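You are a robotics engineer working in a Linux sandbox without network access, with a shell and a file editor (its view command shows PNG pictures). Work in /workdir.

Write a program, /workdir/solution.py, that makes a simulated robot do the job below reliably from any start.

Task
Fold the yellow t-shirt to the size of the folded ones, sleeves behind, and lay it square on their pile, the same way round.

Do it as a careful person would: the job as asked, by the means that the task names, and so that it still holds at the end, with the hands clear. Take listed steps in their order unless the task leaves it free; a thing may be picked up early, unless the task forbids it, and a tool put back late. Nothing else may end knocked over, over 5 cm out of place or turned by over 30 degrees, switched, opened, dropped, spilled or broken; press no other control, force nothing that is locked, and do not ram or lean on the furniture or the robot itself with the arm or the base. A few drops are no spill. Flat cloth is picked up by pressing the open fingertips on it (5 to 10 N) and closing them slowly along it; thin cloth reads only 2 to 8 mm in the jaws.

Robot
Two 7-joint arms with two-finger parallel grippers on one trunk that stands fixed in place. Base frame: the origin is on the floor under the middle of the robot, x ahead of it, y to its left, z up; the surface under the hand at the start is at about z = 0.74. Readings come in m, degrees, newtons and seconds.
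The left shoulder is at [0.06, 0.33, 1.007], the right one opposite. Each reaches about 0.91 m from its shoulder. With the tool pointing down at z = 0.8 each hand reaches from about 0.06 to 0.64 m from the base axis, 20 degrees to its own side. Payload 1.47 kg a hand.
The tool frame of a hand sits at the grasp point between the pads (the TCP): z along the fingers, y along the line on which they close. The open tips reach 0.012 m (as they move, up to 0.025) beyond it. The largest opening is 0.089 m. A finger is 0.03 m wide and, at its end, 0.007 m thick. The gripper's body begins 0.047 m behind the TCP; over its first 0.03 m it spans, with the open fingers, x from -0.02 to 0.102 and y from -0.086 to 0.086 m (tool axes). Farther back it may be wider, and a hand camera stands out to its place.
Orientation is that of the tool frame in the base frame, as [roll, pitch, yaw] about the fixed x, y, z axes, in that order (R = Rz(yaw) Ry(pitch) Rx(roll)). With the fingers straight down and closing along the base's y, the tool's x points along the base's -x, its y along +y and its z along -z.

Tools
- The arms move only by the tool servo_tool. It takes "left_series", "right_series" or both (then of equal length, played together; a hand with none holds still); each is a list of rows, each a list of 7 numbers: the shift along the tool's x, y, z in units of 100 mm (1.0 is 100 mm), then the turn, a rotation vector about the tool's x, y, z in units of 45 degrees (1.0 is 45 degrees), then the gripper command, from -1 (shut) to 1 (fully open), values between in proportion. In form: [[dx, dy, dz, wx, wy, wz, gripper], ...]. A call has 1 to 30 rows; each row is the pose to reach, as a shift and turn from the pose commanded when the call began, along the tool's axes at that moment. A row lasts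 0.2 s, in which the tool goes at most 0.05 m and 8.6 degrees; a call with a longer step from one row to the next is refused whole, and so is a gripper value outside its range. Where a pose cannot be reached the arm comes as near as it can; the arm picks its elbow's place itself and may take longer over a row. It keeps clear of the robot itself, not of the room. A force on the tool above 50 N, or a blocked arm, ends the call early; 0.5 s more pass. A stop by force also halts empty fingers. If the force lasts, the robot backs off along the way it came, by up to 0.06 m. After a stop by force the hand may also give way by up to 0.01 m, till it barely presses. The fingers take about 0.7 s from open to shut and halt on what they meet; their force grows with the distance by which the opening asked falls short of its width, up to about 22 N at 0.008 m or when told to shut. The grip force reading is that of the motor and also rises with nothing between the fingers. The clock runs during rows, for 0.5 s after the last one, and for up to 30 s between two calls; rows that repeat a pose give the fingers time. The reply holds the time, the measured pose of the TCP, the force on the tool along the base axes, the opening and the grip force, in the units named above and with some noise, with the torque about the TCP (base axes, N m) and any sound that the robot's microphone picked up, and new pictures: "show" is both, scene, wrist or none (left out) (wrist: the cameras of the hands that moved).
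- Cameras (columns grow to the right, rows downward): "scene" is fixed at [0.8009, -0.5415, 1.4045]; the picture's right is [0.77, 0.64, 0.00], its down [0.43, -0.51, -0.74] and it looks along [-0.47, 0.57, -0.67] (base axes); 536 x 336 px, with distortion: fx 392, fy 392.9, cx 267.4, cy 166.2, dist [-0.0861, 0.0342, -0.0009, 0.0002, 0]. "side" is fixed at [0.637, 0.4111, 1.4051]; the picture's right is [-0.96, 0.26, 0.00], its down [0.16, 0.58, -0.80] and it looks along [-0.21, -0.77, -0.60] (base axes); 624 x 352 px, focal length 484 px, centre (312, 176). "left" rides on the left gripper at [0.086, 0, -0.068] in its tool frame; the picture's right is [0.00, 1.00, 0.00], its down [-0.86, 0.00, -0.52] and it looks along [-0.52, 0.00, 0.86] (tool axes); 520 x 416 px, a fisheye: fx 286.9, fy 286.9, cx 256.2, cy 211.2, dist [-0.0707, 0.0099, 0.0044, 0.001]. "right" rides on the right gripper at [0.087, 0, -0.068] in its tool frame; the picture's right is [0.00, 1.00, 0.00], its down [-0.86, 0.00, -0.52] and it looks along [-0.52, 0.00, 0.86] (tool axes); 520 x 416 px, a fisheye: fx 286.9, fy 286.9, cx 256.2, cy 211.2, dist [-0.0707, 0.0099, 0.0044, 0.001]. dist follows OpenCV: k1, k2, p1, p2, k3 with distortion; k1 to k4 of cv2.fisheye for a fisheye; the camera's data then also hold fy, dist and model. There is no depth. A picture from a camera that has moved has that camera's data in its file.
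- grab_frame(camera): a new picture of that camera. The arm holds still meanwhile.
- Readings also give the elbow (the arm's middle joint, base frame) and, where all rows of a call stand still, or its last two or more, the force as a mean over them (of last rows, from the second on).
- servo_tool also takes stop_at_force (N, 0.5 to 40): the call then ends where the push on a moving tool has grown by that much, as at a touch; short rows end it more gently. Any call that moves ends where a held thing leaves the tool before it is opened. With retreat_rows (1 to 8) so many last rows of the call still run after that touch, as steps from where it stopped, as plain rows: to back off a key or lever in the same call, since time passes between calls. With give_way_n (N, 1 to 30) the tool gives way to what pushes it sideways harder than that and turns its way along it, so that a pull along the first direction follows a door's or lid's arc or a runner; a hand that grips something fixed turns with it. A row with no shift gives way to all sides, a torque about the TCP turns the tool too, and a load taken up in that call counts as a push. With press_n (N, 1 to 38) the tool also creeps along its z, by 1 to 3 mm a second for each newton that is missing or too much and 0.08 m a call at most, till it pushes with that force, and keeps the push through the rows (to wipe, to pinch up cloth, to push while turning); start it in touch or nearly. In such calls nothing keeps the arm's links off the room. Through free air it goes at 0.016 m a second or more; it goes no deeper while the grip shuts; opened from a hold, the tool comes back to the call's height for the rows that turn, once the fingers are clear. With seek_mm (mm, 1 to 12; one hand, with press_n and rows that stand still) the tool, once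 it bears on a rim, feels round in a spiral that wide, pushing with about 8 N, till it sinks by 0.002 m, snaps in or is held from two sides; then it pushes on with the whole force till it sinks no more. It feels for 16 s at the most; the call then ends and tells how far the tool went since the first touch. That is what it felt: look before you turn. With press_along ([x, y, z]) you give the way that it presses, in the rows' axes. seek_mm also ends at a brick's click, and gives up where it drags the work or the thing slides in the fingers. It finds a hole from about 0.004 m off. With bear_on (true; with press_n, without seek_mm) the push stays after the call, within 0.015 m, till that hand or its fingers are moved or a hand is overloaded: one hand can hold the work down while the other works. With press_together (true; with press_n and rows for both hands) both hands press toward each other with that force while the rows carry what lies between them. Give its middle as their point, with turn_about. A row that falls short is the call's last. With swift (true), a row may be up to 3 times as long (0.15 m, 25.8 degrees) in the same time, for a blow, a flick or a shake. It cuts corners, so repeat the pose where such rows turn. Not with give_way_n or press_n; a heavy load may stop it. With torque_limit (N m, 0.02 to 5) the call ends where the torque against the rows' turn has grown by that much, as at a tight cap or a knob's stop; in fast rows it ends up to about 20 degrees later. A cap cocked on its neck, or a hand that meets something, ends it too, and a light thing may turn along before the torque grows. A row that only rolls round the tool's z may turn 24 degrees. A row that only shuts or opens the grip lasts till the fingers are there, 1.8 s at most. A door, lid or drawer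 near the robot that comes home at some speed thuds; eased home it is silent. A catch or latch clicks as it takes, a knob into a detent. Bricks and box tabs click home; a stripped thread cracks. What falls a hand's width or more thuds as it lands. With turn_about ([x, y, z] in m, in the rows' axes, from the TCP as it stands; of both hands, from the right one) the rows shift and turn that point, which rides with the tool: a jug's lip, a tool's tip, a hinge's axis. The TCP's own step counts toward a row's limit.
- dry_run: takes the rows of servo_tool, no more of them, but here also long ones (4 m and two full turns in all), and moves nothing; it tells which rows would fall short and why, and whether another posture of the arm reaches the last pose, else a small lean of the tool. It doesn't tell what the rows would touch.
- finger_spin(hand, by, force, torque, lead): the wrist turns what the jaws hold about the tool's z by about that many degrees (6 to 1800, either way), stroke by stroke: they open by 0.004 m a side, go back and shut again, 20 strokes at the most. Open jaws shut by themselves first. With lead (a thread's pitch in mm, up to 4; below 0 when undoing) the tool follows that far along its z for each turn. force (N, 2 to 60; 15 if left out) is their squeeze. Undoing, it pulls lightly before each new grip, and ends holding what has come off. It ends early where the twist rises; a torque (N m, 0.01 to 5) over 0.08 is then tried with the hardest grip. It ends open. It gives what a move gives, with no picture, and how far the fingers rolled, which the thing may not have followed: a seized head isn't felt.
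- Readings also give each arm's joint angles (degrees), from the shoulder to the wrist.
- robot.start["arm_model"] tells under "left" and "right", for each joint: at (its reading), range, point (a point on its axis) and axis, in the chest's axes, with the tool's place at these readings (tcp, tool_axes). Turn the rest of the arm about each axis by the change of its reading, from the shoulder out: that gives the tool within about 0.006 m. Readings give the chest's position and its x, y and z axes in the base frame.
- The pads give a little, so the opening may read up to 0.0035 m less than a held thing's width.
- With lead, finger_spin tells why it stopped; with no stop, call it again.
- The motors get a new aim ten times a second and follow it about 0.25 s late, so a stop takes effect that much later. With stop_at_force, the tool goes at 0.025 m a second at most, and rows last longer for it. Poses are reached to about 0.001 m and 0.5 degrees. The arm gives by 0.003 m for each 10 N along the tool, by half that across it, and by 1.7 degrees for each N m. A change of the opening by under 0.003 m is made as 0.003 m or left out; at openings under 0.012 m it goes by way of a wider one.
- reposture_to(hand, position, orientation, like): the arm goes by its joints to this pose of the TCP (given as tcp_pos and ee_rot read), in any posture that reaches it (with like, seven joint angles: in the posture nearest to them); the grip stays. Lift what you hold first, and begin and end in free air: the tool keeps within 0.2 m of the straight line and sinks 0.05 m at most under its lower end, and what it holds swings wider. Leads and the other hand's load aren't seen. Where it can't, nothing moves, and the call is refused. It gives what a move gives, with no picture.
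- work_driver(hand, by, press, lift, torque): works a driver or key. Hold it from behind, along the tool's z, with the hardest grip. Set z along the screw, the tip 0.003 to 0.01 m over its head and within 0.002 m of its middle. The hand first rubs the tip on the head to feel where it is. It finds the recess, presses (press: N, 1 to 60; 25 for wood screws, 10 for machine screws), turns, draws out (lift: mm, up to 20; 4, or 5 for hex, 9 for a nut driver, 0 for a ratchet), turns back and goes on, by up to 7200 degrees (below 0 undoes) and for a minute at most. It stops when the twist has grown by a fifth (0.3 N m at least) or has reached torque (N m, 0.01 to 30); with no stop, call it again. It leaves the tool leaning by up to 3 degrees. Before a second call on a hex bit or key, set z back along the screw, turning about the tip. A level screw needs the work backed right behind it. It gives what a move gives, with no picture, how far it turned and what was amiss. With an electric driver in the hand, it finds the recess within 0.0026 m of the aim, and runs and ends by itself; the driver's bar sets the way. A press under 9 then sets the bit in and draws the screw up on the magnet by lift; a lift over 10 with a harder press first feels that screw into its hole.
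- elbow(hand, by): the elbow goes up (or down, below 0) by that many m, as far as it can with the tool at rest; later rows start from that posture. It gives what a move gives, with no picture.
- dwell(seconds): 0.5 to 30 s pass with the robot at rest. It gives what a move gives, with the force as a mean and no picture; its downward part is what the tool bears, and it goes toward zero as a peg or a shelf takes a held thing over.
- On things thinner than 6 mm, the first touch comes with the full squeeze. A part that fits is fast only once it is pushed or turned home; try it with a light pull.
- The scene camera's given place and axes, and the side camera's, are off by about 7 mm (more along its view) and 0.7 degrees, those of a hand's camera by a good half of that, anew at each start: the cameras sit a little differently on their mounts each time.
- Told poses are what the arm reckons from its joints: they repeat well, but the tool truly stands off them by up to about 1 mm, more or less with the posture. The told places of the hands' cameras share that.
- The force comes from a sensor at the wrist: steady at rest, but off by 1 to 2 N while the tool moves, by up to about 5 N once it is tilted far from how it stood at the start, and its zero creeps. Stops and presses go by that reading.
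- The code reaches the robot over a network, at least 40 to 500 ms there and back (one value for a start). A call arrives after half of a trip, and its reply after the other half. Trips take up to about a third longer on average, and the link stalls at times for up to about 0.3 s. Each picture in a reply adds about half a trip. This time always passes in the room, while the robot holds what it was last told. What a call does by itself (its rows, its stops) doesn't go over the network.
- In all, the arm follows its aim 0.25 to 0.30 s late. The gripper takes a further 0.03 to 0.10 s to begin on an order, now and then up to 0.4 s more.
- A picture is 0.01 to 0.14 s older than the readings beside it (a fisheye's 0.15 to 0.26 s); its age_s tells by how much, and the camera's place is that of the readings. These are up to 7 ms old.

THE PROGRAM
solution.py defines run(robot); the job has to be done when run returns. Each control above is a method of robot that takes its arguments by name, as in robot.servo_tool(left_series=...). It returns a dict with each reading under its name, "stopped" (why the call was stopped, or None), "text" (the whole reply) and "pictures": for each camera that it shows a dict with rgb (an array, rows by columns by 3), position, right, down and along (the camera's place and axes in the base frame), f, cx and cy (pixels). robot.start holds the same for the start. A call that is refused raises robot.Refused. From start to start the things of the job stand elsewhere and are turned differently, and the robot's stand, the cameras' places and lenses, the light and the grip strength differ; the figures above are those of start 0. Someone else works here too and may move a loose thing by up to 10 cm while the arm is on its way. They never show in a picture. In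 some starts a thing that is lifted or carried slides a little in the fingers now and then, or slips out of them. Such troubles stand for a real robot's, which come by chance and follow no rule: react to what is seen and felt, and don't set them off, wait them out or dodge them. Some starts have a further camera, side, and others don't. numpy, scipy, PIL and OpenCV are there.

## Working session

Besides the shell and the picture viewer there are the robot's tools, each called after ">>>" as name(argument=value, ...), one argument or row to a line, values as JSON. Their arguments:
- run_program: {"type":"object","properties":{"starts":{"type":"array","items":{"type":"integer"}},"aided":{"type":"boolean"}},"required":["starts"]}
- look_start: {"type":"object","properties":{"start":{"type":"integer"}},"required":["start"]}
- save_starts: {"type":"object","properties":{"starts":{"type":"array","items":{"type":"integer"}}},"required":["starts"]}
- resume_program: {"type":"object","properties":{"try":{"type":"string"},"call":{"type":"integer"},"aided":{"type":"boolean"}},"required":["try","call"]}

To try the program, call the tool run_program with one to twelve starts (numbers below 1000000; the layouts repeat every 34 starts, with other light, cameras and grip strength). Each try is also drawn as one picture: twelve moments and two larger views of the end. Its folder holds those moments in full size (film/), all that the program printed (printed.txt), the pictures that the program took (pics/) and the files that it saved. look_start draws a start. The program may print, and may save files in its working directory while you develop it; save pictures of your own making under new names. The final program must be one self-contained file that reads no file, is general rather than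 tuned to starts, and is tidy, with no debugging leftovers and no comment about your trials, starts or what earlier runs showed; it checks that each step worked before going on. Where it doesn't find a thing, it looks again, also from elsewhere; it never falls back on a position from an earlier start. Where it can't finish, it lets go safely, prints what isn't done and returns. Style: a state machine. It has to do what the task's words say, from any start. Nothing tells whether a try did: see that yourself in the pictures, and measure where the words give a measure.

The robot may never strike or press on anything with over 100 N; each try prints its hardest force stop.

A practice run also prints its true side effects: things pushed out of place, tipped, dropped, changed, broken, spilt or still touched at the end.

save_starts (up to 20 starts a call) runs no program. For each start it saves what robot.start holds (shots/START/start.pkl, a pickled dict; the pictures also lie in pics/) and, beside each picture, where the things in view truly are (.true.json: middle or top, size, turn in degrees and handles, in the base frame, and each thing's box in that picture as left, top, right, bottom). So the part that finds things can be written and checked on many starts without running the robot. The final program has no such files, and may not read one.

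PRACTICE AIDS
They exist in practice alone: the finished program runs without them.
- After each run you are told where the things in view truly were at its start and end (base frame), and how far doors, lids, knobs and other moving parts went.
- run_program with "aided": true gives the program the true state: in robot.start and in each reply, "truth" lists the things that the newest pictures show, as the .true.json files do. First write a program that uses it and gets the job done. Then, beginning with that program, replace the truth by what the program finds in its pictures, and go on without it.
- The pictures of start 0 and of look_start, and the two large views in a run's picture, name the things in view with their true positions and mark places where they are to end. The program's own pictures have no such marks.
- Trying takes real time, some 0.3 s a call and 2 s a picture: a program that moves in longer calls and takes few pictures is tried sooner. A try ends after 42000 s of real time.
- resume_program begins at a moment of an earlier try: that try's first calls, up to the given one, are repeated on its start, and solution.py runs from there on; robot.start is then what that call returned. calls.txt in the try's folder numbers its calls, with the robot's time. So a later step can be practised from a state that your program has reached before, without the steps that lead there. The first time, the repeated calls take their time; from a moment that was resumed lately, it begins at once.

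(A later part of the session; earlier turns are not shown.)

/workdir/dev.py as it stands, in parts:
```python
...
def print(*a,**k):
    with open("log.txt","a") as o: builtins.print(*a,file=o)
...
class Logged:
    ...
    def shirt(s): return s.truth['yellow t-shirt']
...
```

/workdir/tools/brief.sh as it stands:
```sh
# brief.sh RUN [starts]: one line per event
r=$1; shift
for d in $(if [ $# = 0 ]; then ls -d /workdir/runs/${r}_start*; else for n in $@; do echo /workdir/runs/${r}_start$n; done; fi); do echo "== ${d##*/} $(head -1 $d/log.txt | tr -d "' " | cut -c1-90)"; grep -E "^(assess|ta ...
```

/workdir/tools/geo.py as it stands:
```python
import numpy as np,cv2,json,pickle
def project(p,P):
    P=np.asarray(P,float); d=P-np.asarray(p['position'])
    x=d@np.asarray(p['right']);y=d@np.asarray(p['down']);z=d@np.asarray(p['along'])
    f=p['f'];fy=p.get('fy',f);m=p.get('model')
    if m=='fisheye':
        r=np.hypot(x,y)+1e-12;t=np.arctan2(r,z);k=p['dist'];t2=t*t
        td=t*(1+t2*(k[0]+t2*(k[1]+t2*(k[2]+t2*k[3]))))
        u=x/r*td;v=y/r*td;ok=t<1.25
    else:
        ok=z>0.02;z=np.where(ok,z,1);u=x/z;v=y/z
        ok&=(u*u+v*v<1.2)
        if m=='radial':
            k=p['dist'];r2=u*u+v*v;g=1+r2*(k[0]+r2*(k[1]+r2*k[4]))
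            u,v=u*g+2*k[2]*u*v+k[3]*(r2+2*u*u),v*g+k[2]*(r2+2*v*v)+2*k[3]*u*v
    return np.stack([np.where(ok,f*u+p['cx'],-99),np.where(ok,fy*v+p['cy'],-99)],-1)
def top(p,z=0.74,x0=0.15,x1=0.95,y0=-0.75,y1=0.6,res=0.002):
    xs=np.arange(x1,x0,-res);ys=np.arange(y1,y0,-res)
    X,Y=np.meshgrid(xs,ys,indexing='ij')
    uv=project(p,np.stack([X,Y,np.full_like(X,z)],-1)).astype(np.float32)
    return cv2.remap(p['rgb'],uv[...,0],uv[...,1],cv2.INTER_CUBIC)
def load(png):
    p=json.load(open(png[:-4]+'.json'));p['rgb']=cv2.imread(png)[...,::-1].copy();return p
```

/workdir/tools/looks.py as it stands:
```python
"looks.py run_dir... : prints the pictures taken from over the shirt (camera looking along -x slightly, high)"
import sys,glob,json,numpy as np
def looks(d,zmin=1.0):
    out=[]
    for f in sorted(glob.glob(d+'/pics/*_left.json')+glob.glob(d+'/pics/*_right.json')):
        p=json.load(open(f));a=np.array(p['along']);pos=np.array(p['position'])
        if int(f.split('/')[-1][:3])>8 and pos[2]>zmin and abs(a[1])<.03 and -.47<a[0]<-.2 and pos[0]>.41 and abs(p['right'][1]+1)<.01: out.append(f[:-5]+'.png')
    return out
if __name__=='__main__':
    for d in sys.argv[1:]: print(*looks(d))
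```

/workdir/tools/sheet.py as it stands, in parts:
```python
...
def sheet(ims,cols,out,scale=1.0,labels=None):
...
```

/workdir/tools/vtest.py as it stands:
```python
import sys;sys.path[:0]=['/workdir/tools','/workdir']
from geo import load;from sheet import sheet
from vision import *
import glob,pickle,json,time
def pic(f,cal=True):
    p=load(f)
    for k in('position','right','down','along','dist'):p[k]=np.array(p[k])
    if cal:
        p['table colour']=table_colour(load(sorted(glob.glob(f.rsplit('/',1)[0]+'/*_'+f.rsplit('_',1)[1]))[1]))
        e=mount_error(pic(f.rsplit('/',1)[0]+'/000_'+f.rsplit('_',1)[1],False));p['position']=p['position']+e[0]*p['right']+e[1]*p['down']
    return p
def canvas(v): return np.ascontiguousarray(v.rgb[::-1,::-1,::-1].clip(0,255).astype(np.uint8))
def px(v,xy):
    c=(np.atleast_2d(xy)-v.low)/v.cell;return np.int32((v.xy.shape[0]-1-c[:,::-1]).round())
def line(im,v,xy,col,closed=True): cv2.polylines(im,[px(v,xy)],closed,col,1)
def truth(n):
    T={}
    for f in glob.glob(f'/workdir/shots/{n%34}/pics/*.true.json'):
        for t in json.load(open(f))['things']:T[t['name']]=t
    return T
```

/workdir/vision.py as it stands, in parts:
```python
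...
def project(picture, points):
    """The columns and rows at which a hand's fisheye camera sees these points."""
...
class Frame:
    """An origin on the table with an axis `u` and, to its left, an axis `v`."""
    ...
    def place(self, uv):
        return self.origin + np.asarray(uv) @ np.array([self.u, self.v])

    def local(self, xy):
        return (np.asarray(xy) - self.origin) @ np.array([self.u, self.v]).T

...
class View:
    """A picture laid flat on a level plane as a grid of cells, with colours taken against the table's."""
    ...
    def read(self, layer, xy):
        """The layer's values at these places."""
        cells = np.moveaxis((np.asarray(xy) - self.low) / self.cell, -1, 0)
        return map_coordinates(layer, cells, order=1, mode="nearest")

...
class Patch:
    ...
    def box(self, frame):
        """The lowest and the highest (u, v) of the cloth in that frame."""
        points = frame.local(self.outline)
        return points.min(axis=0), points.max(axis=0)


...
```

```bash
cd /workdir && cat runs/015_start*/log.txt | grep -c . ; bash tools/brief.sh 015
```

```text
2398
== 015_start100 {corner:{-1:(0,15),1:(0,15)},least_far:-0.07,trials:<functionmake.<locals>.trialsat0x7ff65
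A .31 [.699 .194] -182 False False len .0 a .0351|taut corners .269|A .76 [.623 -.039] 158 True True len .307 a .1056|taut turn .32|A .67 [.488 .039] -89 False False len .308 a .1149|taut hem .321|A .92 [.734 .08] -180 False False len .317 a .1438|strip [-.008 -.215] [.439 .218]|strip [-.005 -.213] [.441 .215]|strip [-.01 -.095] [.441 .216]|strip [-.013 -.094] [.438 .217]|strip [-.01 -.094] [.437 .082]|packet [.222 .186] [.211 -.092] [.434 .094]|note start u -.05 hemL [.001, .035] hemR [.01, .056] neck [.016, .03]|note D rows 6 t 3.60 True u -.081 hemL [.11, .003] hemR [.12, .004] neck [.16, .006]|note D2 rows 10 t 3.50 True u -.082 hemL [.1, .004] hemR [.095, .007] neck [.15, .002]|note D3 rows 14 t 5.20 True u -.081 hemL [.11, .007] hemR [.112, .003] neck [.153, .002]|note W2 rows 10 t 4.10 True u -.081 hemL [.088, .008] hemR [.099, .006] neck [.132, .01]|note Q2 rows 9 t 3.90 True u -.07 hemL [.097, .005] hemR [.094, .003] neck [.126, .002]|note S1 rows 7 t 2.70 False u -.071 hemL [.034, .016] hemR [.036, .005] neck [.083, .002]|TROUBLE carry: a hand did not arrive|The shirt is not folded on the pile: the pile is not in view.|
== 015_start34 {corner:{-1:(0,15),1:(0,8)}}
A .3 [.703 -.105] -164 False False len .0 a .0343|taut corners .264|A .52 [.33 -.132] -1 True True len .241 a .0849|taut sleeves .474|A .73 [.69 -.203] 175 True True len .308 a .1148|TROUBLE turn: the pinch caught no cloth|A .62 [.333 -.182] -2 True True len .291 a .1132|taut turn .303|A .65 [.722 -.127] -177 False False len .302 a .0978|taut hem .31|A .95 [.781 -.088] -158 False False len .316 a .1376|strip [-.001 -.219] [.436 .2]|strip [-.004 -.22] [.436 .201]|strip [-.009 -.09] [.435 .201]|strip [-.004 -.089] [.436 .185]|strip [-.007 -.09] [.437 .092]|packet [.217 .195] [.215 -.096] [.432 .1]|note start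 u .072 hemL [.013, .034] hemR [.012, .037] neck [.048, .023]|result [-.006 -.017] [.005 .017] (3.5, ([.237, .219]))|
== 015_start37 {corner:{-1:(0,15),1:(0,15)},one_hand:True,redo:True}
A .31 [.619 -.014] -158 False False len .0 a .0354|taut corners .28|A .53 [.244 .001] 1 True True len .248 a .0968|taut sleeves .461|A .41 [.197 .071] -30 True True len .309 a .1101|taut turn .312|A .52 [.451 .158] -80 False False len .313 a .1174|taut hem .326|A .96 [.716 -.039] 181 False False len .317 a .1427|strip [-.006 -.206] [.441 .205]|strip [-.008 -.205] [.442 .207]|strip [-.015 -.086] [.442 .205]|strip [-.014 -.088] [.44 .203]|strip [-.012 -.09] [.44 .081]|packet [.219 .176] [.221 -.094] [.44 .082]|note start u .15 hemL [-.004, .027] hemR [-.032, -.012] neck [.001, .016]|result [-.016 -.013] [.015 .011] (-12.2, ([.287, .196]))|A .32 [.406 -.184] 108 True True len .17 a .0534|taut corners .463|A .61 [.411 -.177] 123 True True len .316 a .0821|TIME UP|
== 015_start40 {corner:{-1:(0,8),1:(0,8)}}
A .3 [.696 -.006] -181 False False len .0 a .034|taut corners .268|A .63 [.335 -.009] -1 True True len .296 a .0953|taut turn .299|A .58 [.433 -.142] 1 False False len .303 a .0957|taut hem .313|A .94 [.792 -.066] -168 False False len .306 a .1387|strip [-.004 -.226] [.434 .207]|strip [-.007 -.221] [.434 .208]|strip [-.009 -.093] [.433 .208]|strip [-.009 -.093] [.434 .202]|strip [-.007 -.094] [.433 .092]|packet [.218 .204] [.219 -.103] [.431 .101]|note start u .149 hemL [-.006, .025] hemR [-.013, .041] neck [.03, .029]|result [-.011 -.019] [-.002 .016] (-4.3, ([.242, .221]))|
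== 015_start47 {corner:{-1:(0.05,8),1:(0,0)},redo:True}
A .3 [.604 .049] -148 False False len .17 a .0337|taut corners .26|A .62 [.274 .01] -1 True True len .278 a .095|taut turn .286|A .62 [.659 -.143] -177 False False len .292 a .1098|taut hem .307|A .92 [.776 -.044] -178 False False len .305 a .1373|strip [-. -.206] [.434 .208]|strip [-.003 -.199] [.432 .208]|strip [-.004 -.095] [.432 .209]|strip [-.009 -.096] [.427 .174]|strip [-.008 -.097] [.43 .091]|packet [.217 .193] [.217 -.103] [.435 .09]|note start u .114 hemL [.005, .036] hemR [.033, .052] neck [.046, .044]|result [-.018 -.001] [-.015 .021] (4.3, ([.226, .198]))|A .33 [.374 .21] -20 True True len .16 a .0355|A .36 [.483 .161] -157 True True len .163 a .0351|A .43 [.41 -.117] 6 False False len .0 a .0581|taut corners .446|TIME UP|
== 015_start52 {corner:{-1:(0.05,8),1:(0.05,8)},redo:True}
A .3 [.582 .155] -154 False False len .0 a .0349|taut corners .273|A .52 [.247 .012] -1 True True len .261 a .0886|taut sleeves .475|A .67 [.402 -.226] 85 True True len .307 a .1074|taut turn .312|A .56 [.327 -.001] 6 False False len .313 a .1092|taut hem .319|A .95 [.719 .001] -179 False False len .317 a .1439|strip [-.005 -.225] [.439 .205]|strip [-.004 -.222] [.435 .203]|strip [-.003 -.096] [.435 .204]|strip [-.003 -.097] [.435 .198]|strip [-.004 -.097] [.436 .1]|packet [.216 .202] [.214 -.101] [.431 .102]|note start u .079 hemL [.017, .02] hemR [.008, .046] neck [.035, .035]|result [-.012 -.012] [-.006 .014] (4.0, ([.234, .215]))|A .33 [.549 -.17] 109 True True len .206 a .0589|taut corners .474|A .6 [.4 -.179] 125 True True len .307 a .0739|taut turn .321|A .71 [.48 .175] -86 True False len .3 a .1117|taut hem .309|TIME UP|
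== 015_start55 {corner:{-1:(0,8),1:(0.05,8)},one_hand:True}
A .3 [.564 .175] -164 False False len .0 a .0345|taut corners .275|A .52 [.259 .022] -3 True True len .302 a .0987|taut turn .309|A .55 [.451 .252] -82 False False len .316 a .1159|taut hem .313|A .94 [.716 .02] 179 False False len .318 a .14|strip [-.003 -.204] [.434 .206]|strip [-.006 -.193] [.434 .205]|strip [-.005 -.097] [.433 .204]|strip [-. -.101] [.433 .198]|strip [-.003 -.097] [.433 .095]|packet [.215 .205] [.215 -.104] [.43 .102]|note start u .149 hemL [-.027, .002] hemR [-.028, .002] neck [-.006, .017]|result [-.003 -.014] [.01 -.008] (-3.8, ([.242, .192]))|
== 015_start60 {corner:{-1:(0,8),1:(0,15)},redo:True}
A .3 [.727 -.188] -170 False False len .0 a .0343|taut corners .27|A .59 [.281 -.169] 0 True True len .294 a .1011|taut turn .289|A .42 [.387 -.184] -5 False False len .311 a .075|TROUBLE lay_by_hem: a hand did not arrive|A .42 [.388 -.185] -5 False False len .31 a .0751|taut hem .31|A .9 [.749 -.176] -153 False False len .253 a .1423|strip [-.007 -.238] [.434 .238]|strip [-.004 -.231] [.435 .238]|strip [-.006 -.098] [.433 .24]|strip [-.005 -.098] [.435 .24]|strip [-.005 -.1] [.432 .088]|TROUBLE fold_hem: the pinch caught no cloth|strip [.001 -.101] [.432 .093]|TROUBLE fold_hem: stopped in row 14 (left hand): the force on the tool passed its limit at 52 N (the readings are from after |strip [.196 -.106] [.432 .094]|packet [.233 .199] [.197 -.106] [.43 .093]|note start u .147 hemL [-.007, .082] hemR [-.008, .06] neck [.028, .02]|result [-.007 -.016] [.014 .011] (-2.7, ([.253, .212]))|A .33 [.512 -.034] -93 False False len .0 a .0417|A .42 [.531 -.425] 129 False False len .0 a .0485|A .36 [.525 -.564] 75 False False len .0 a .0548|taut corners .477|A .71 [.658 -.275] -180 False False len .295 a .1098|taut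 hem .313|TIME UP|
== 015_start61 {corner:{-1:(0,0),1:(0,15)}}
A .3 [.697 -.112] -186 False False len .0 a .0332|taut corners .25|A .34 [.731 -.067] -166 True True len .0 a .0777|taut corners .465|A .49 [.542 -.066] -109 False False len .335 a .0761|TROUBLE turn: the arms cannot take the shirt up by these corners|taut corners .468|A .62 [.391 -.244] -4 False False len .314 a .0972|taut hem .315|A .94 [.779 -.091] -159 True True len .305 a .135|taut turn .303|A .33 [.298 -.087] -2 False False len .31 a .0754|taut hem .308|A .73 [.776 -.095] -162 False False len .312 a .1319|taut sleeves .441|A .74 [.714 -.2] -179 False False len .306 a .1084|taut hem .304|A .93 [.784 -.095] -161 False False len .309 a .137|strip [-.003 -.198] [.428 .203]|strip [-.007 -.192] [.425 .203]|strip [-.008 -.078] [.425 .202]|strip [-.01 -.078] [.424 .203]|strip [-.008 -.078] [.426 .088]|packet [.219 .17] [.205 -.085] [.423 .086]|TIME UP|
== 015_start64 {corner:{-1:(0,15),1:(0,0)},redo:True}
A .3 [.73 -.246] -172 False False len .0 a .0344|taut corners .287|A .5 [.28 -.233] 0 True True len .277 a .0892|TROUBLE turn: the arms cannot take the shirt up by these corners|taut corners .39|A .65 [.459 -.455] 107 False False len .285 a .08|TROUBLE lay_by_hem: the arms cannot take the shirt up by these corners|taut corners .461|A .48 [.479 -.44] 127 False False len .237 a .0605|taut corners .365|A .46 [.313 -.314] 12 False False len .216 a .0544|taut corners .423|A .26 [.494 -.454] 104 False False len .151 a .0374|taut corners .329|A .39 [.28 -.276] 0 False False len .286 a .0355|A .38 [.565 -.408] 138 False False len .0 a .032|TIME UP|
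== 015_start66 {corner:{-1:(0,8),1:(0,8)}}
A .3 [.696 .191] -183 False False len .0 a .0348|TROUBLE spread: the shirt slipped from the fingers|A .4 [.335 .047] 35 False False len .0 a .0529|A .41 [.396 -.09] -3 False False len .286 a .0482|A .31 [.618 -.061] 109 False False len .0 a .0509|A .34 [.294 -.222] 55 True True len .272 a .0477|taut corners .479|A .51 [.451 -.177] 104 False False len .0 a .0917|taut corners .476|A .7 [.612 .013] -179 False False len .309 a .1087|taut hem .309|A .89 [.746 .032] -180 True True len .308 a .1367|taut turn .31|A .54 [.486 -.292] 87 False False len .304 a .1098|taut hem .309|A .95 [.736 .045] -181 False False len .319 a .1402|strip [-.007 -.191] [.437 .237]|strip [-.01 -.184] [.438 .236]|strip [-.008 -.097] [.438 .235]|strip [-.014 -.098] [.436 .234]|TIME UP|
== 015_start67 {corner:{-1:(0,0),1:(0,0)}}
A .3 [.643 .118] 171 False False len .0 a .035|taut corners .27|A .73 [.679 -.064] 158 True True len .301 a .1091|taut turn .32|TROUBLE turn: stopped in row 11 (left hand): the held thing left the tool; the commanded pose is now the measured one|A .38 [.513 .11] -66 True True len .183 a .0636|taut corners .471|A .56 [.483 -.161] 123 True True len .288 a .0774|taut turn .29|A .57 [.544 -.338] 94 False False len .299 a .1089|taut hem .303|A .88 [.793 .019] -178 False False len .31 a .1391|strip [-.005 -.187] [.44 .206]|strip [-.013 -.182] [.438 .205]|strip [-.003 -.1] [.44 .2]|strip [-.003 -.1] [.437 .178]|strip [-.002 -.1] [.432 .092]|packet [.222 .213] [.21 -.111] [.431 .102]|note start u .043 hemL [.004, .036] hemR [.01, .048] neck [.053, .03]|result [-.001 -.014] [.015 .022] (2.2, ([.242, .225]))|
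```

```bash
cd /workdir && cat tools/zoom.py tools/seq.py; for s in 34 37 40 47 52 55 60 67; do echo == $s; grep -nE "^(STATE|carry|result|fold|flap)" runs/015_start$s/log.txt | cut -c1-60 | tail -n +8 | tr '\n' '|' | cut -c1-900; echo; done; ls runs/015_start34/pics | tail -30
```

```text
"zoom.py out cols half res z RUN.START/pic ... : rectified views centred on the yellow shirt"
import sys;sys.path[:0]=['/workdir/tools']
from vtest import *
from geo import top
out,cols,half,res,z=sys.argv[1],int(sys.argv[2]),*map(float,sys.argv[3:6]);ims=[];lab=[]
for a in sys.argv[6:]:
    r,k=a.split('/');f=sorted(glob.glob(f'/workdir/runs/{r.replace(".","_start")}/pics/{k}*.png'))
    f=[x for x in f if 'left' in x or 'right' in x]
    best=None
    for x in f:
        p=pic(x);c=View(p,z,p['position'][:2]).shirt()
        if c and (best is None or np.linalg.norm(c.centre-p['position'][:2])<best[0]): best=(np.linalg.norm(c.centre-p['position'][:2]),p,c)
    _,p,c=best;m=(c.cells.min(0)+c.cells.max(0))/2
    im=top(p,z,m[0]-half,m[0]+half,m[1]-half,m[1]+half,res)[...,::-1]
    ims.append(np.uint8(np.clip(im*(175/np.median(View(p,z,m).read(View(p,z,m).rgb[...,0],c.cells))),0,255)));lab.append(a)
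sheet(ims,cols,out,1.0,lab)
"seq.py out cols half res RUN start[:from:to] ... : the overhead looks that found the shirt, in order"
import sys;sys.path[:0]=['/workdir/tools']
from vtest import *
from geo import top
from looks import looks
out,cols,half,res,run=sys.argv[1],int(sys.argv[2]),float(sys.argv[3]),float(sys.argv[4]),sys.argv[5];ims=[];lab=[]
for a in sys.argv[6:]:
    n,*rg=a.split(':');rg=[int(x) if x else None for x in rg] or [None,None]
    found=[]
    for x in looks(f'/workdir/runs/{run}_start{n}'):
        p=pic(x);c=View(p,.744,p['position'][:2]-[.03,0]).shirt()
        if not c or c.cut_off or np.linalg.norm(c.centre-p['position'][:2])>.2: continue
        if found and abs(found[-1][2].area-c.area)<.0012 and np.linalg.norm(found[-1][2].centre-c.centre)<.004: continue
        found.append((x,p,c))
    for x,p,c in found[rg[0]:rg[1]]:
        m=(c.cells.min(0)+c.cells.max(0))/2
        im=top(p,.744,m[0]-half,m[0]+half,m[1]-half,m[1]+half,res)[...,::-1]
        ims.append(np.uint8(np.clip(im*(175/np.median(c.view.read(c.view.rgb[...,0],c.cells))),0,255)));lab.append(f'{n}/{x.split("/")[-1][:5]} {m[0]:.2f},{m[1]:.2f}')
sheet(ims,cols,out,1.0,lab)
== 34
46:STATE turn|55:STATE recover|60:STATE assess|63:STATE lay_by_hem|64:STATE turn|77:STATE assess|80:STATE lay_by_hem|93:STATE assess|97:STATE fold_side|101:flap -1 0.023 0.164|102:flap -1 0.308 0.219|103:flap -1 0.128 0.161|104:fold 22 l 0.02|113:STATE fold_side|117:flap -1 0.305 0.22|118:flap -1 0.181 0.147|119:fold 22 r 0.31|127:STATE fold_side|132:flap 1 0.022 0.158|133:flap 1 0.304 0.201|134:flap 1 0.127 0.158|135:fold 22 r 0.05|143:STATE fold_side|146:flap 1 0.306 0.185|147:flap 1 0.176 0.127|148:fold 22 r 0.31|156:STATE fold_side|159:STATE fold_hem|160:fold 22 lr 0.02 0.03|168:STATE carry|175:carry lr 0.072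 True 25|185:STATE check|188:result [-0.006 -0.017] [0.005 0.017] (3.5, array([0.237,|

== 37
48:STATE turn|61:STATE assess|64:STATE lay_by_hem|77:STATE assess|80:STATE fold_side|83:flap -1 0.017 0.165|84:flap -1 0.287 0.206|85:flap -1 0.127 0.162|86:fold 22 l 0.02|95:STATE fold_side|98:flap -1 0.287 0.205|99:flap -1 0.191 0.156|100:fold 22 l 0.29|108:STATE fold_side|111:flap 1 0.019 0.155|112:flap 1 0.317 0.205|113:flap 1 0.127 0.16|114:fold 22 r 0.02|122:STATE fold_side|125:flap 1 0.315 0.203|126:flap 1 0.178 0.147|127:fold 22 r 0.32|135:STATE fold_side|138:STATE fold_hem|139:fold 22 lr 0.03 0.03|148:STATE carry|157:carry l 0.149 False 25|167:STATE check|170:result [-0.016 -0.013] [0.015 0.011] (-12.2, array([0.28|171:STATE take_off|185:STATE assess|189:STATE spread|202:STATE assess|208:STATE lay_by_hem|209:STATE turn|

== 40
47:STATE lay_by_hem|60:STATE assess|66:STATE fold_side|70:flap -1 0.021 0.163|71:flap -1 0.308 0.226|72:flap -1 0.127 0.16|73:fold 22 l 0.02|82:STATE fold_side|86:flap -1 0.294 0.221|87:flap -1 0.228 0.16|88:fold 22 l 0.29|97:STATE fold_side|102:flap 1 0.022 0.154|103:flap 1 0.302 0.208|104:flap 1 0.128 0.157|105:fold 22 r 0.05|114:STATE fold_side|117:flap 1 0.301 0.202|118:flap 1 0.196 0.14|119:fold 22 r 0.3|127:STATE fold_side|130:STATE fold_hem|131:fold 22 lr 0.02 0.03|139:STATE carry|146:carry lr 0.149 False 25|156:STATE check|159:result [-0.011 -0.019] [-0.002  0.016] (-4.3, array([0.2|

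== 47
49:STATE lay_by_hem|62:STATE assess|65:STATE fold_side|68:flap -1 0.074 0.156|69:flap -1 0.307 0.206|70:flap -1 0.128 0.158|71:fold 22 l 0.07|81:STATE fold_side|84:flap -1 0.295 0.199|85:flap -1 0.202 0.139|86:fold 22 l 0.29|94:STATE fold_side|97:flap 1 0.023 0.156|98:flap 1 0.293 0.209|99:flap 1 0.128 0.158|100:fold 22 r 0.02|109:STATE fold_side|112:flap 1 0.299 0.174|113:flap 1 0.218 0.167|114:fold 22 r 0.3|122:STATE fold_side|125:STATE fold_hem|126:fold 22 lr 0.02 0.02|136:STATE carry|143:carry lr 0.114 False 25|153:STATE check|156:result [-0.018 -0.001] [-0.015  0.021] (4.3, array([0.22|157:STATE take_off|171:STATE assess|174:STATE draw_out|184:STATE assess|187:STATE draw_out|197:STATE assess|200:STATE spread|

== 52
49:STATE turn|62:STATE assess|65:STATE lay_by_hem|77:STATE assess|80:STATE fold_side|83:flap -1 0.067 0.161|84:flap -1 0.306 0.225|85:flap -1 0.126 0.162|86:fold 22 l 0.07|95:STATE fold_side|98:flap -1 0.292 0.222|99:flap -1 0.205 0.138|100:fold 22 l 0.29|108:STATE fold_side|111:flap 1 0.071 0.162|112:flap 1 0.342 0.204|113:flap 1 0.128 0.163|114:fold 22 r 0.07|123:STATE fold_side|126:flap 1 0.336 0.198|127:flap 1 0.183 0.13|128:fold 22 r 0.34|136:STATE fold_side|139:STATE fold_hem|140:fold 22 lr 0.03 0.03|149:STATE carry|156:carry lr 0.079 True 25|166:STATE check|168:result [-0.012 -0.012] [-0.006  0.014] (4.0, array([0.23|170:STATE take_off|185:STATE assess|188:STATE spread|200:STATE assess|206:STATE lay_by_hem|207:STATE turn|219:STATE assess|222:STATE lay_by_hem|

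== 55
47:STATE lay_by_hem|60:STATE assess|63:STATE fold_side|66:flap -1 0.02 0.164|67:flap -1 0.305 0.204|68:flap -1 0.128 0.162|69:fold 22 l 0.02|77:STATE fold_side|80:flap -1 0.306 0.193|81:flap -1 0.168 0.128|82:fold 22 l 0.31|90:STATE fold_side|93:flap 1 0.069 0.158|94:flap 1 0.323 0.204|95:flap 1 0.128 0.159|96:fold 22 r 0.07|105:STATE fold_side|108:flap 1 0.32 0.198|109:flap 1 0.199 0.128|110:fold 22 r 0.32|118:STATE fold_side|123:STATE fold_hem|124:fold 22 lr 0.03 0.03|133:STATE carry|141:carry l 0.149 False 25|151:STATE check|153:result [-0.003 -0.014] [ 0.01  -0.008] (-3.8, array([0.2|

== 60
50:STATE lay_by_hem|62:STATE recover|67:STATE assess|70:STATE lay_by_hem|83:STATE assess|87:STATE fold_side|91:flap -1 0.015 0.16|92:flap -1 0.314 0.238|93:flap -1 0.128 0.159|94:fold 22 r 0.02|103:STATE fold_side|107:flap -1 0.298 0.231|108:flap -1 0.198 0.14|109:fold 22 r 0.3|117:STATE fold_side|122:flap 1 0.034 0.144|123:flap 1 0.326 0.24|124:flap 1 0.124 0.16|125:fold 22 r 0.03|133:STATE fold_side|136:flap 1 0.32 0.24|137:flap 1 0.182 0.147|138:fold 22 r 0.32|147:STATE fold_side|150:STATE fold_hem|151:fold 22 lr 0.03 0.03|158:STATE recover|163:STATE fold_side|166:STATE fold_hem|168:fold 0 lr 0.03 0.04|178:STATE recover|184:STATE fold_side|187:STATE carry|193:carry lr 0.148 False 25|203:STATE check|206:result [-0.007 -0.016] [0.014 0.011] (-2.7, array([0.253|207:STATE take_off|220:STATE assess|223:STATE draw_out|233:STATE assess|236:STATE draw_out|246:STATE assess|249:STATE spread|261

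== 67
50:STATE assess|54:STATE spread|66:STATE assess|70:STATE lay_by_hem|71:STATE turn|84:STATE assess|87:STATE lay_by_hem|100:STATE assess|104:STATE fold_side|107:flap -1 0.017 0.163|108:flap -1 0.317 0.187|109:flap -1 0.127 0.164|110:fold 22 l 0.02|119:STATE fold_side|122:flap -1 0.301 0.182|123:flap -1 0.203 0.122|124:fold 22 l 0.3|132:STATE fold_side|135:flap 1 0.028 0.149|136:flap 1 0.308 0.2|137:flap 1 0.128 0.153|138:fold 22 r 0.03|147:STATE fold_side|150:flap 1 0.302 0.178|151:flap 1 0.207 0.114|152:fold 22 r 0.3|160:STATE fold_side|163:STATE fold_hem|164:fold 22 lr 0.03 0.03|172:STATE carry|178:carry lr 0.044 True 25|188:STATE check|190:result [-0.001 -0.014] [0.015 0.022] (2.2, array([0.242,|

141_right.json
141_right.png
143_left.json
143_left.png
143_right.json
143_right.png
145_left.json
145_left.png
145_right.json
145_right.png
146_left.json
146_left.png
146_right.json
146_right.png
148_left.json
148_left.png
148_right.json
148_right.png
148_scene.json
148_scene.png
149_left.json
149_left.png
149_right.json
149_right.png
149_scene.json
149_scene.png
151_left.json
151_left.png
151_right.json
151_right.png
```

```bash
cd /workdir && cat > tools/chk.py <<'E'
"chk.py out cols RUN start...: the look of each check state, laid flat in the true pile frame with the pile's true outline"
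import sys,re,json;sys.path[:0]=['/workdir/tools']
from vtest import *
out,cols,run=sys.argv[1],int(sys.argv[2]),sys.argv[3];ims=[];lab=[]
def check_pics(d):
    "picture files of the look in each check"
    L=open(d+'/log.txt').read().split('\n');res=[]
    from looks import looks
    fs=list(looks(d))
    T=[json.loads(l) for l in open(d+'/truth.jsonl')] if os.path.exists(d+'/truth.jsonl') else []
    pile=next(l for l in L if l.startswith('pile'))
    x,y,a=map(float,re.findall(r'-?\d+\.?\d*',pile)[:3])
    for f in fs:
        p=pic(f)
        if abs(p['position'][2]-(.812+.33))<.03 and np.linalg.norm(p['position'][:2]-[x,y])<.15:
            c=View(p,.812,(x,y)).shirt()
            if c and np.linalg.norm(c.centre-[x,y])<.1: res.append((f,p,Frame((x,y),a)))
    return res
import os
if __name__=='__main__':
  for n in sys.argv[4:]:
    for f,p,fr in check_pics(f'/workdir/runs/{run}_start{n}'):
        res=.001;h=.17;s=np.arange(-h,h,res);uv=np.stack(np.meshgrid(-s,-s,indexing='ij'),-1)
        xy=fr.place(uv);im=cv2.remap(p['rgb'],*project(p,np.dstack([xy,np.full(xy.shape[:2],.812)])),cv2.INTER_CUBIC)
        im=np.uint8(np.clip(im*(185/np.percentile(im[120:220,120:220,0],60)),0,255))[...,::-1].copy()
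        a,b=int(.229/2/res),int(.189/2/res);c=len(s)//2
        cv2.rectangle(im,(c-b,c-a),(c+b,c+a),(255,0,0),1)
        ims.append(im);lab.append(f'{n}/{f.split("/")[-1][:5]}')
  sheet(ims,cols,out,1.0,lab)
E
python3 tools/chk.py v/a.png 4 015 34 37 40 47 52 55 60 67
```

```text
(no output)
```

View /workdir/v/a.png

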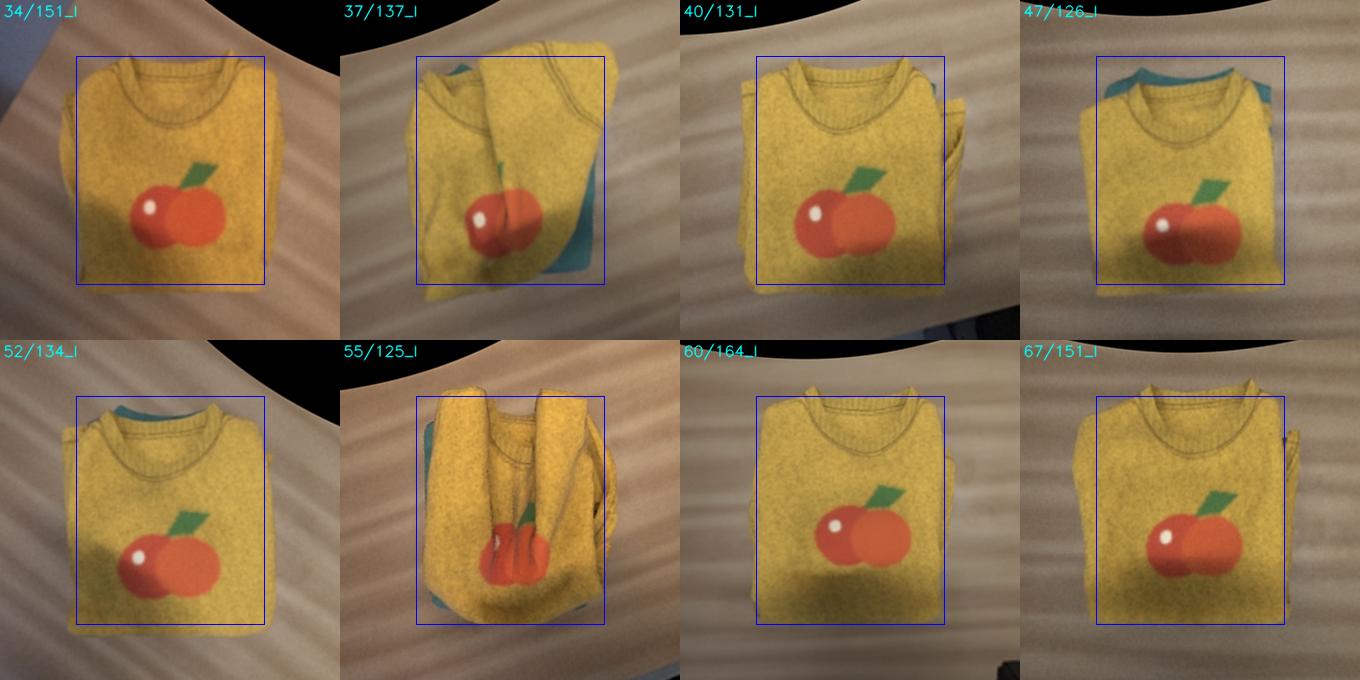

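```bash
cd /workdir && cat tools/looks.py; python3 tools/chk.py v/b.png 5 011 $(ls -d runs/011_start* | sed 's/.*start//' | sort -n); python3 tools/seq.py v/a.png 6 0.25 0.002 015 34:-7:-1 40:-7:-1 67:-7:-1 ; grep -h "^result\|^packet" runs/011_start*/log.txt
```

```text
"looks.py run_dir... : prints the pictures taken from over the shirt (camera looking along -x slightly, high)"
import sys,glob,json,numpy as np
def looks(d,zmin=1.0):
    out=[]
    for f in sorted(glob.glob(d+'/pics/*_left.json')+glob.glob(d+'/pics/*_right.json')):
        p=json.load(open(f));a=np.array(p['along']);pos=np.array(p['position'])
        if int(f.split('/')[-1][:3])>8 and pos[2]>zmin and abs(a[1])<.03 and -.47<a[0]<-.2 and pos[0]>.41 and abs(p['right'][1]+1)<.01: out.append(f[:-5]+'.png')
    return out
if __name__=='__main__':
    for d in sys.argv[1:]: print(*looks(d))
packet [0.224 0.19 ] [ 0.208 -0.094] [0.432 0.096]
result [-0.    -0.029] [-0.     0.014] (-5.8, array([0.226, 0.224]))
packet [0.218 0.168] [ 0.214 -0.089] [0.432 0.079]
packet [0.169 0.187] [ 0.276 -0.404] [ 0.445 -0.217]
packet [0.218 0.171] [ 0.214 -0.095] [0.433 0.076]
result [-0.028 -0.01 ] [-0.012 -0.013] (-0.7, array([0.237, 0.182]))
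packet [0.215 0.172] [ 0.212 -0.091] [0.426 0.081]
result [-0.006  0.005] [-0.     0.016] (3.5, array([0.224, 0.197]))
packet [0.215 0.187] [ 0.214 -0.1  ] [0.429 0.087]
result [ 0.006 -0.046] [0.013 0.018] (7.0, array([0.235, 0.245]))
packet [0.216 0.17 ] [ 0.219 -0.09 ] [0.435 0.08 ]
packet [0.237 0.197] [ 0.203 -0.087] [0.44 0.11]
result [ 0.01  -0.013] [0.017 0.043] (3.0, array([0.225, 0.244]))
packet [0.221 0.187] [ 0.203 -0.096] [0.424 0.091]
result [ 0.005 -0.005] [0.007 0.012] (-0.2, array([0.218, 0.2  ]))
packet [0.216 0.167] [ 0.225 -0.087] [0.441 0.08 ]
packet [0.213 0.161] [ 0.214 -0.085] [0.428 0.076]
packet [0.217 0.171] [ 0.217 -0.086] [0.434 0.085]
result [-0.001 -0.018] [-0.005  0.009] (0.7, array([0.214, 0.21 ]))
packet [0.228 0.187] [ 0.209 -0.088] [0.434 0.099]
result [ 0.004 -0.01 ] [0.022 0.023] (3.7, array([0.24 , 0.215]))
```

View /workdir/v/a.png

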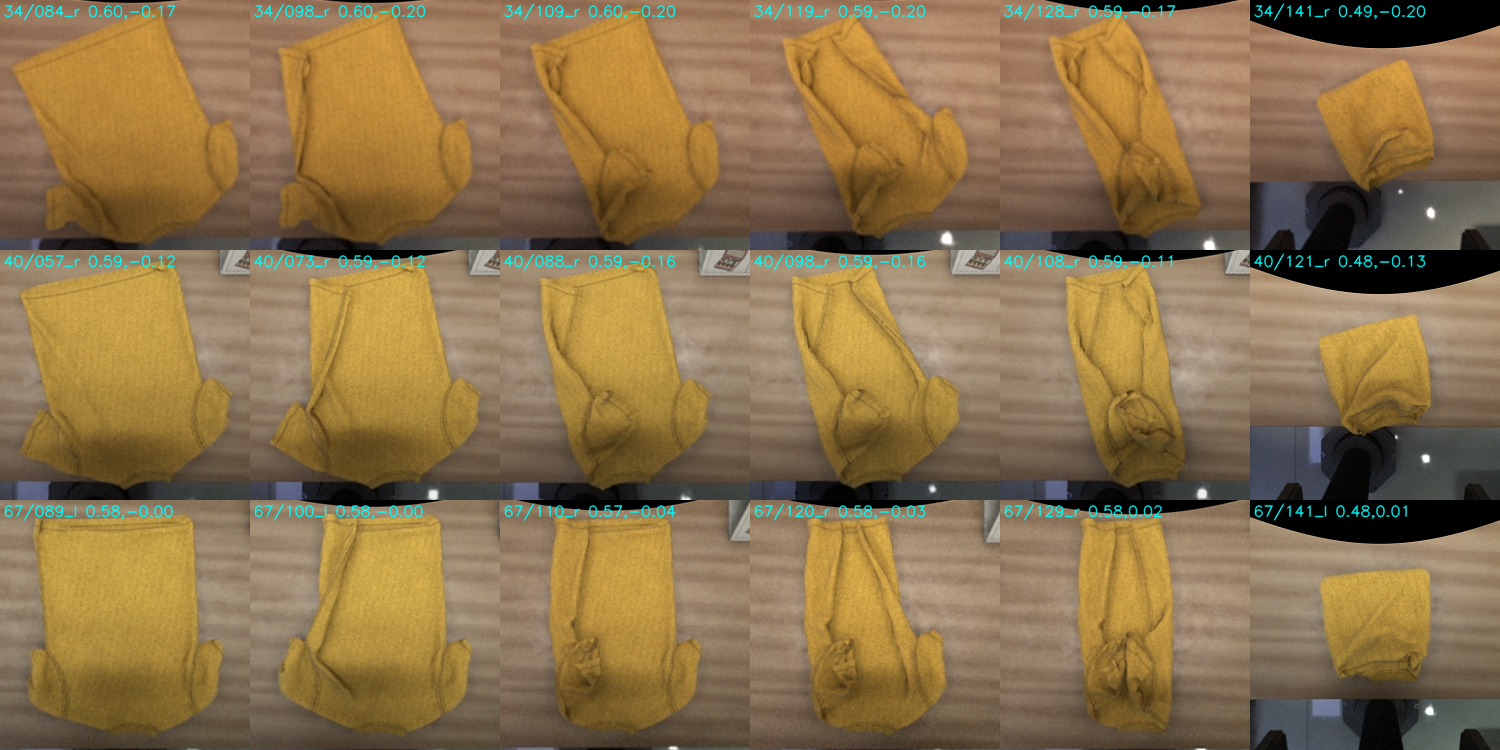

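View /workdir/v/b.png

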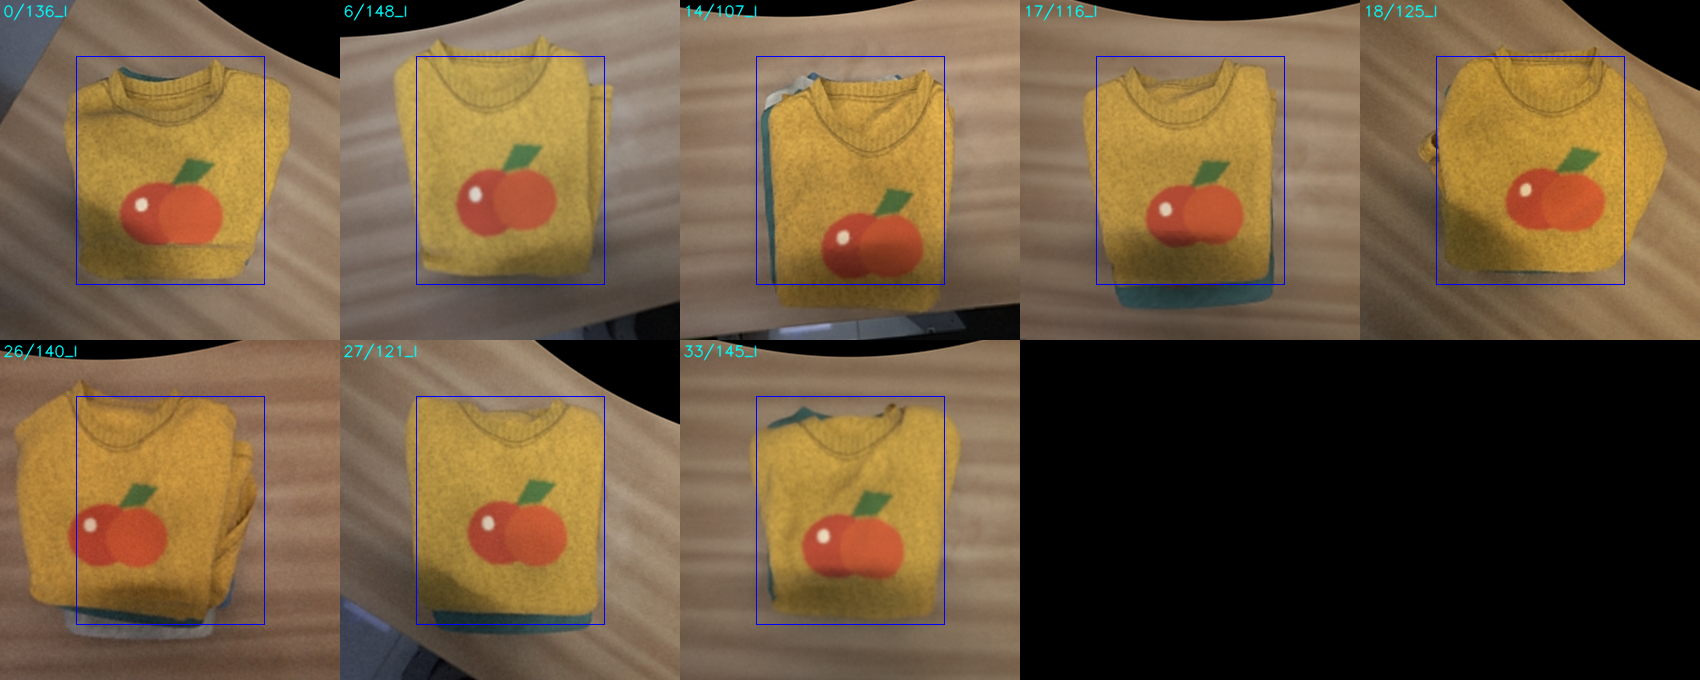

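```bash
cd /workdir && cat > tools/prof.py <<'E'
"prof.py out RUN start...: strip, packet and result in the body frame, with half widths along u"
import sys,re,os;sys.path[:0]=['/workdir/tools']
from vtest import *
from looks import looks
from chk import check_pics
out,run=sys.argv[1:3];ims=[];lab=[]
def widths(c,fr,us):
    q=fr.local(c.outline);return ' '.join(f"{-1000*q[abs(q[:,0]-u)<.006,1].min(initial=0):3.0f}|{1000*q[abs(q[:,0]-u)<.006,1].max(initial=0):<3.0f}" for u in us)
def draw(p,z,fr,u0,u1,res=.0013,h=.14):
    uv=np.stack(np.meshgrid(np.arange(u1,u0,-res),np.arange(h,-h,-res),indexing='ij'),-1);xy=fr.place(uv)
    im=cv2.remap(p['rgb'],*project(p,np.dstack([xy,np.full(xy.shape[:2],z)])),cv2.INTER_CUBIC);c=im.shape[1]//2
    im=np.uint8(np.clip(im*(185/np.percentile(im[im.shape[0]//3:-im.shape[0]//3,c-30:c+30,0],60)),0,255))[...,::-1].copy()
    for s in(1,-1): cv2.line(im,(c+s*int(.0945/res),0),(c+s*int(.0945/res),999),(255,0,0),1)
    return im
for n in sys.argv[3:]:
    d=f'/workdir/runs/{run}_start{n}';L=open(d+'/log.txt').read().split('\n')
    k=next((i for i,l in enumerate(L) if l.startswith('packet')),None)
    if k is None: continue
    a=[l for l in L[:k] if l.startswith('assess')][-1];f,x,y,ang=map(float,re.findall(r'-?\d+\.?\d*(?:e-?\d+)?',a)[:4]);body=Frame((x,y),ang)
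    strip=packet=None
    for x in looks(d):
        p=pic(x);c=View(p,.75,body.place([.25,0])).shirt()
        if not c or c.cut_off: continue
        lo,hi=c.box(body)
        if hi[1]-lo[1]<.23 and abs(lo[0])<.03 and hi[0]>.4 and not packet: strip=(p,c)
        if hi[1]-lo[1]<.25 and abs(lo[0]-.21)<.03 and hi[0]>.4 and strip and p['position'][2]<1.15 and not packet: packet=(p,c)
    row=[]
    print(n,L[0][:70].replace(' ',''))
    if strip: print('  strip ',widths(strip[1],body,[.02,.07,.12,.17,.22,.27,.32,.37,.40]));row.append(draw(strip[0],.75,body,-.02,.46))
    if packet: print('  packet',' '*31,widths(packet[1],body,[.235,.27,.32,.37,.40]));row.append(draw(packet[0],.752,body,-.02,.46))
    for f,p,fr in check_pics(d)[:1]:
        c=View(p,.81,fr.origin).shirt();lo=c.box(fr)[0][0];g=Frame(fr.place([lo-.215,0]),fr.angle+180*0)
        m=Frame(g.origin,g.angle);w=widths(c,m,[.235,.27,.32,.37,.40])
        print('  result',' '*31,' '.join('|'.join(s.strip() for s in e.split('|')[::-1]).center(7) for e in re.findall(r'\d+\|\d+',w)))
        row.append(draw(p,.81,g,-.02,.46)[:,::-1].copy())
    for i in row: ims.append(i);lab.append(n)
    for _ in range(3-len(row)): ims.append(np.zeros_like(ims[0]));lab.append('')
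sheet(ims,6 if len(ims)<=12 else 9,out,1.0,lab)
E
python3 tools/prof.py v/a.png 015 34 37 40 47 52 55 60 61 67; python3 tools/prof.py v/b.png 011 0 14 17 18 27 33
```

```text
34 {'corner':{-1:(0,15),1:(0,8)}}
  strip   79|81   84|90   81|92   84|91   84|92   81|89   81|88   83|86   85|84 
  packet                                  93|102  93|103  91|101  87|96   82|88 
  result                                  89|96   89|105 103|109 110|115 106|111
37 {'corner':{-1:(0,15),1:(0,15)},'one_hand':True,'redo':True}
  strip   84|74   85|77   88|78   88|79   88|81   84|78   83|77   84|76   77|72 
  packet                                  94|82   92|78   91|79   88|78   85|77 
  result                                  88|23   95|57   101|74  105|88  102|98
40 {'corner':{-1:(0,8),1:(0,8)}}
  strip   79|86   88|91   92|90   92|91   92|87   91|84   88|87   80|86   68|79 
  packet                                 102|97  103|100 100|101  92|94   91|88 
  result                                  105|95 113|102 110|106 107|113 109|115
47 {'corner':{-1:(0.05,8),1:(0,0)},'redo':True}
  strip   88|76   92|84   94|87   93|89   93|91   91|88   91|84   84|80   74|75 
  packet                                 102|93  101|92   97|88   90|86   85|83 
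  result                                  96|93   100|85  105|84  110|83  110|81
52 {'corner':{-1:(0.05,8),1:(0.05,8)},'redo':True}
  strip   81|88   89|93   96|98   93|97   94|99   90|98   89|95   82|92   73|91 
  packet                                 102|102 100|100  97|97   90|94   89|91 
  result                                 102|103  97|105 104|104 106|101 108|102
55 {'corner':{-1:(0,8),1:(0.05,8)},'one_hand':True}
  strip   86|83   93|89   96|94   93|89   95|92   92|86   91|83   88|74   85|71 
  packet                                 104|102 102|100  95|97   90|92   87|87 
  result                                  64|80   86|96   84|107  80|106  77|97 
60 {'corner':{-1:(0,8),1:(0,15)},'redo':True}
  strip   74|72   90|88  100|89   99|87   98|83   98|82   96|82   88|80   85|78 
  packet                                 106|90  104|93  107|90   97|81   85|77 
  result                                  98|91   97|94   101|99  97|104  91|96 
61 {'corner':{-1:(0,0),1:(0,15)}}
  strip   64|79   72|78   75|80   76|81   75|82   76|84   76|85   72|85   71|83 
  packet                                  86|85   82|83   78|84   76|83   70|80 
67 {'corner':{-1:(0,0),1:(0,0)}}
  strip   84|74   88|82   94|89   93|91   97|89   93|86   89|84   86|82   76|77 
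  packet                                 112|103 109|104 106|102  96|94   89|81 
  result                                  103|99 105|101 110|102 118|108 115|109
0 {'trials':<functionmake.<locals>.trialsat0x7f13e1af1620>}
  strip   78|79   79|85   80|82   84|77   85|75   85|71   90|68   96|65   95|63 
  packet                                  95|85   95|91   91|95   94|87   91|73 
  result                                  90|80   91|92   96|109 107|119 100|120
14 {'drag':0.05}
  strip   78|74   84|76   87|74   87|73   87|75   81|75   88|75   92|74   83|71 
  packet                                  95|78   92|77   92|76   94|74   87|73 
  result                                  74|89   74|93   76|100  78|104  81|104
17 {'drag':0.05}
  strip   74|80   76|82   78|82   78|82   80|82   78|82   80|84   86|86   83|90 
  packet                                  86|80   86|78   86|80   88|82   86|84 
  result                                  81|78   89|79   100|82  106|84  107|86
18 {'trials':<functionmake.<locals>.trialsat0x7fc1ee2dd6c0>,'drag':
  strip   94|66   99|69  102|74  104|77  103|78   97|76  101|77   90|78   82|75 
  packet                                 102|84  100|82   96|80   88|86   89|87 
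  result                                  84|97   87|115  99|134  90|124  81|110
27 None
  strip   71|71   76|81   78|83   79|88   80|86   82|86   88|87   92|88   91|87 
  packet                                  85|92   85|92   90|93   94|86   90|85 
  result                                  91|89   96|87   99|91   104|95  105|95
33 {'trials':<functionmake.<locals>.trialsat0x7f228afd1300>,'drag':
  strip   80|68   82|71   80|70   81|71   83|73   83|73   83|80   86|78   80|77 
  packet                                  85|77   87|79   87|84   84|82   81|79 
  result                                  76|84   80|90   88|96  100|108  98|110
```

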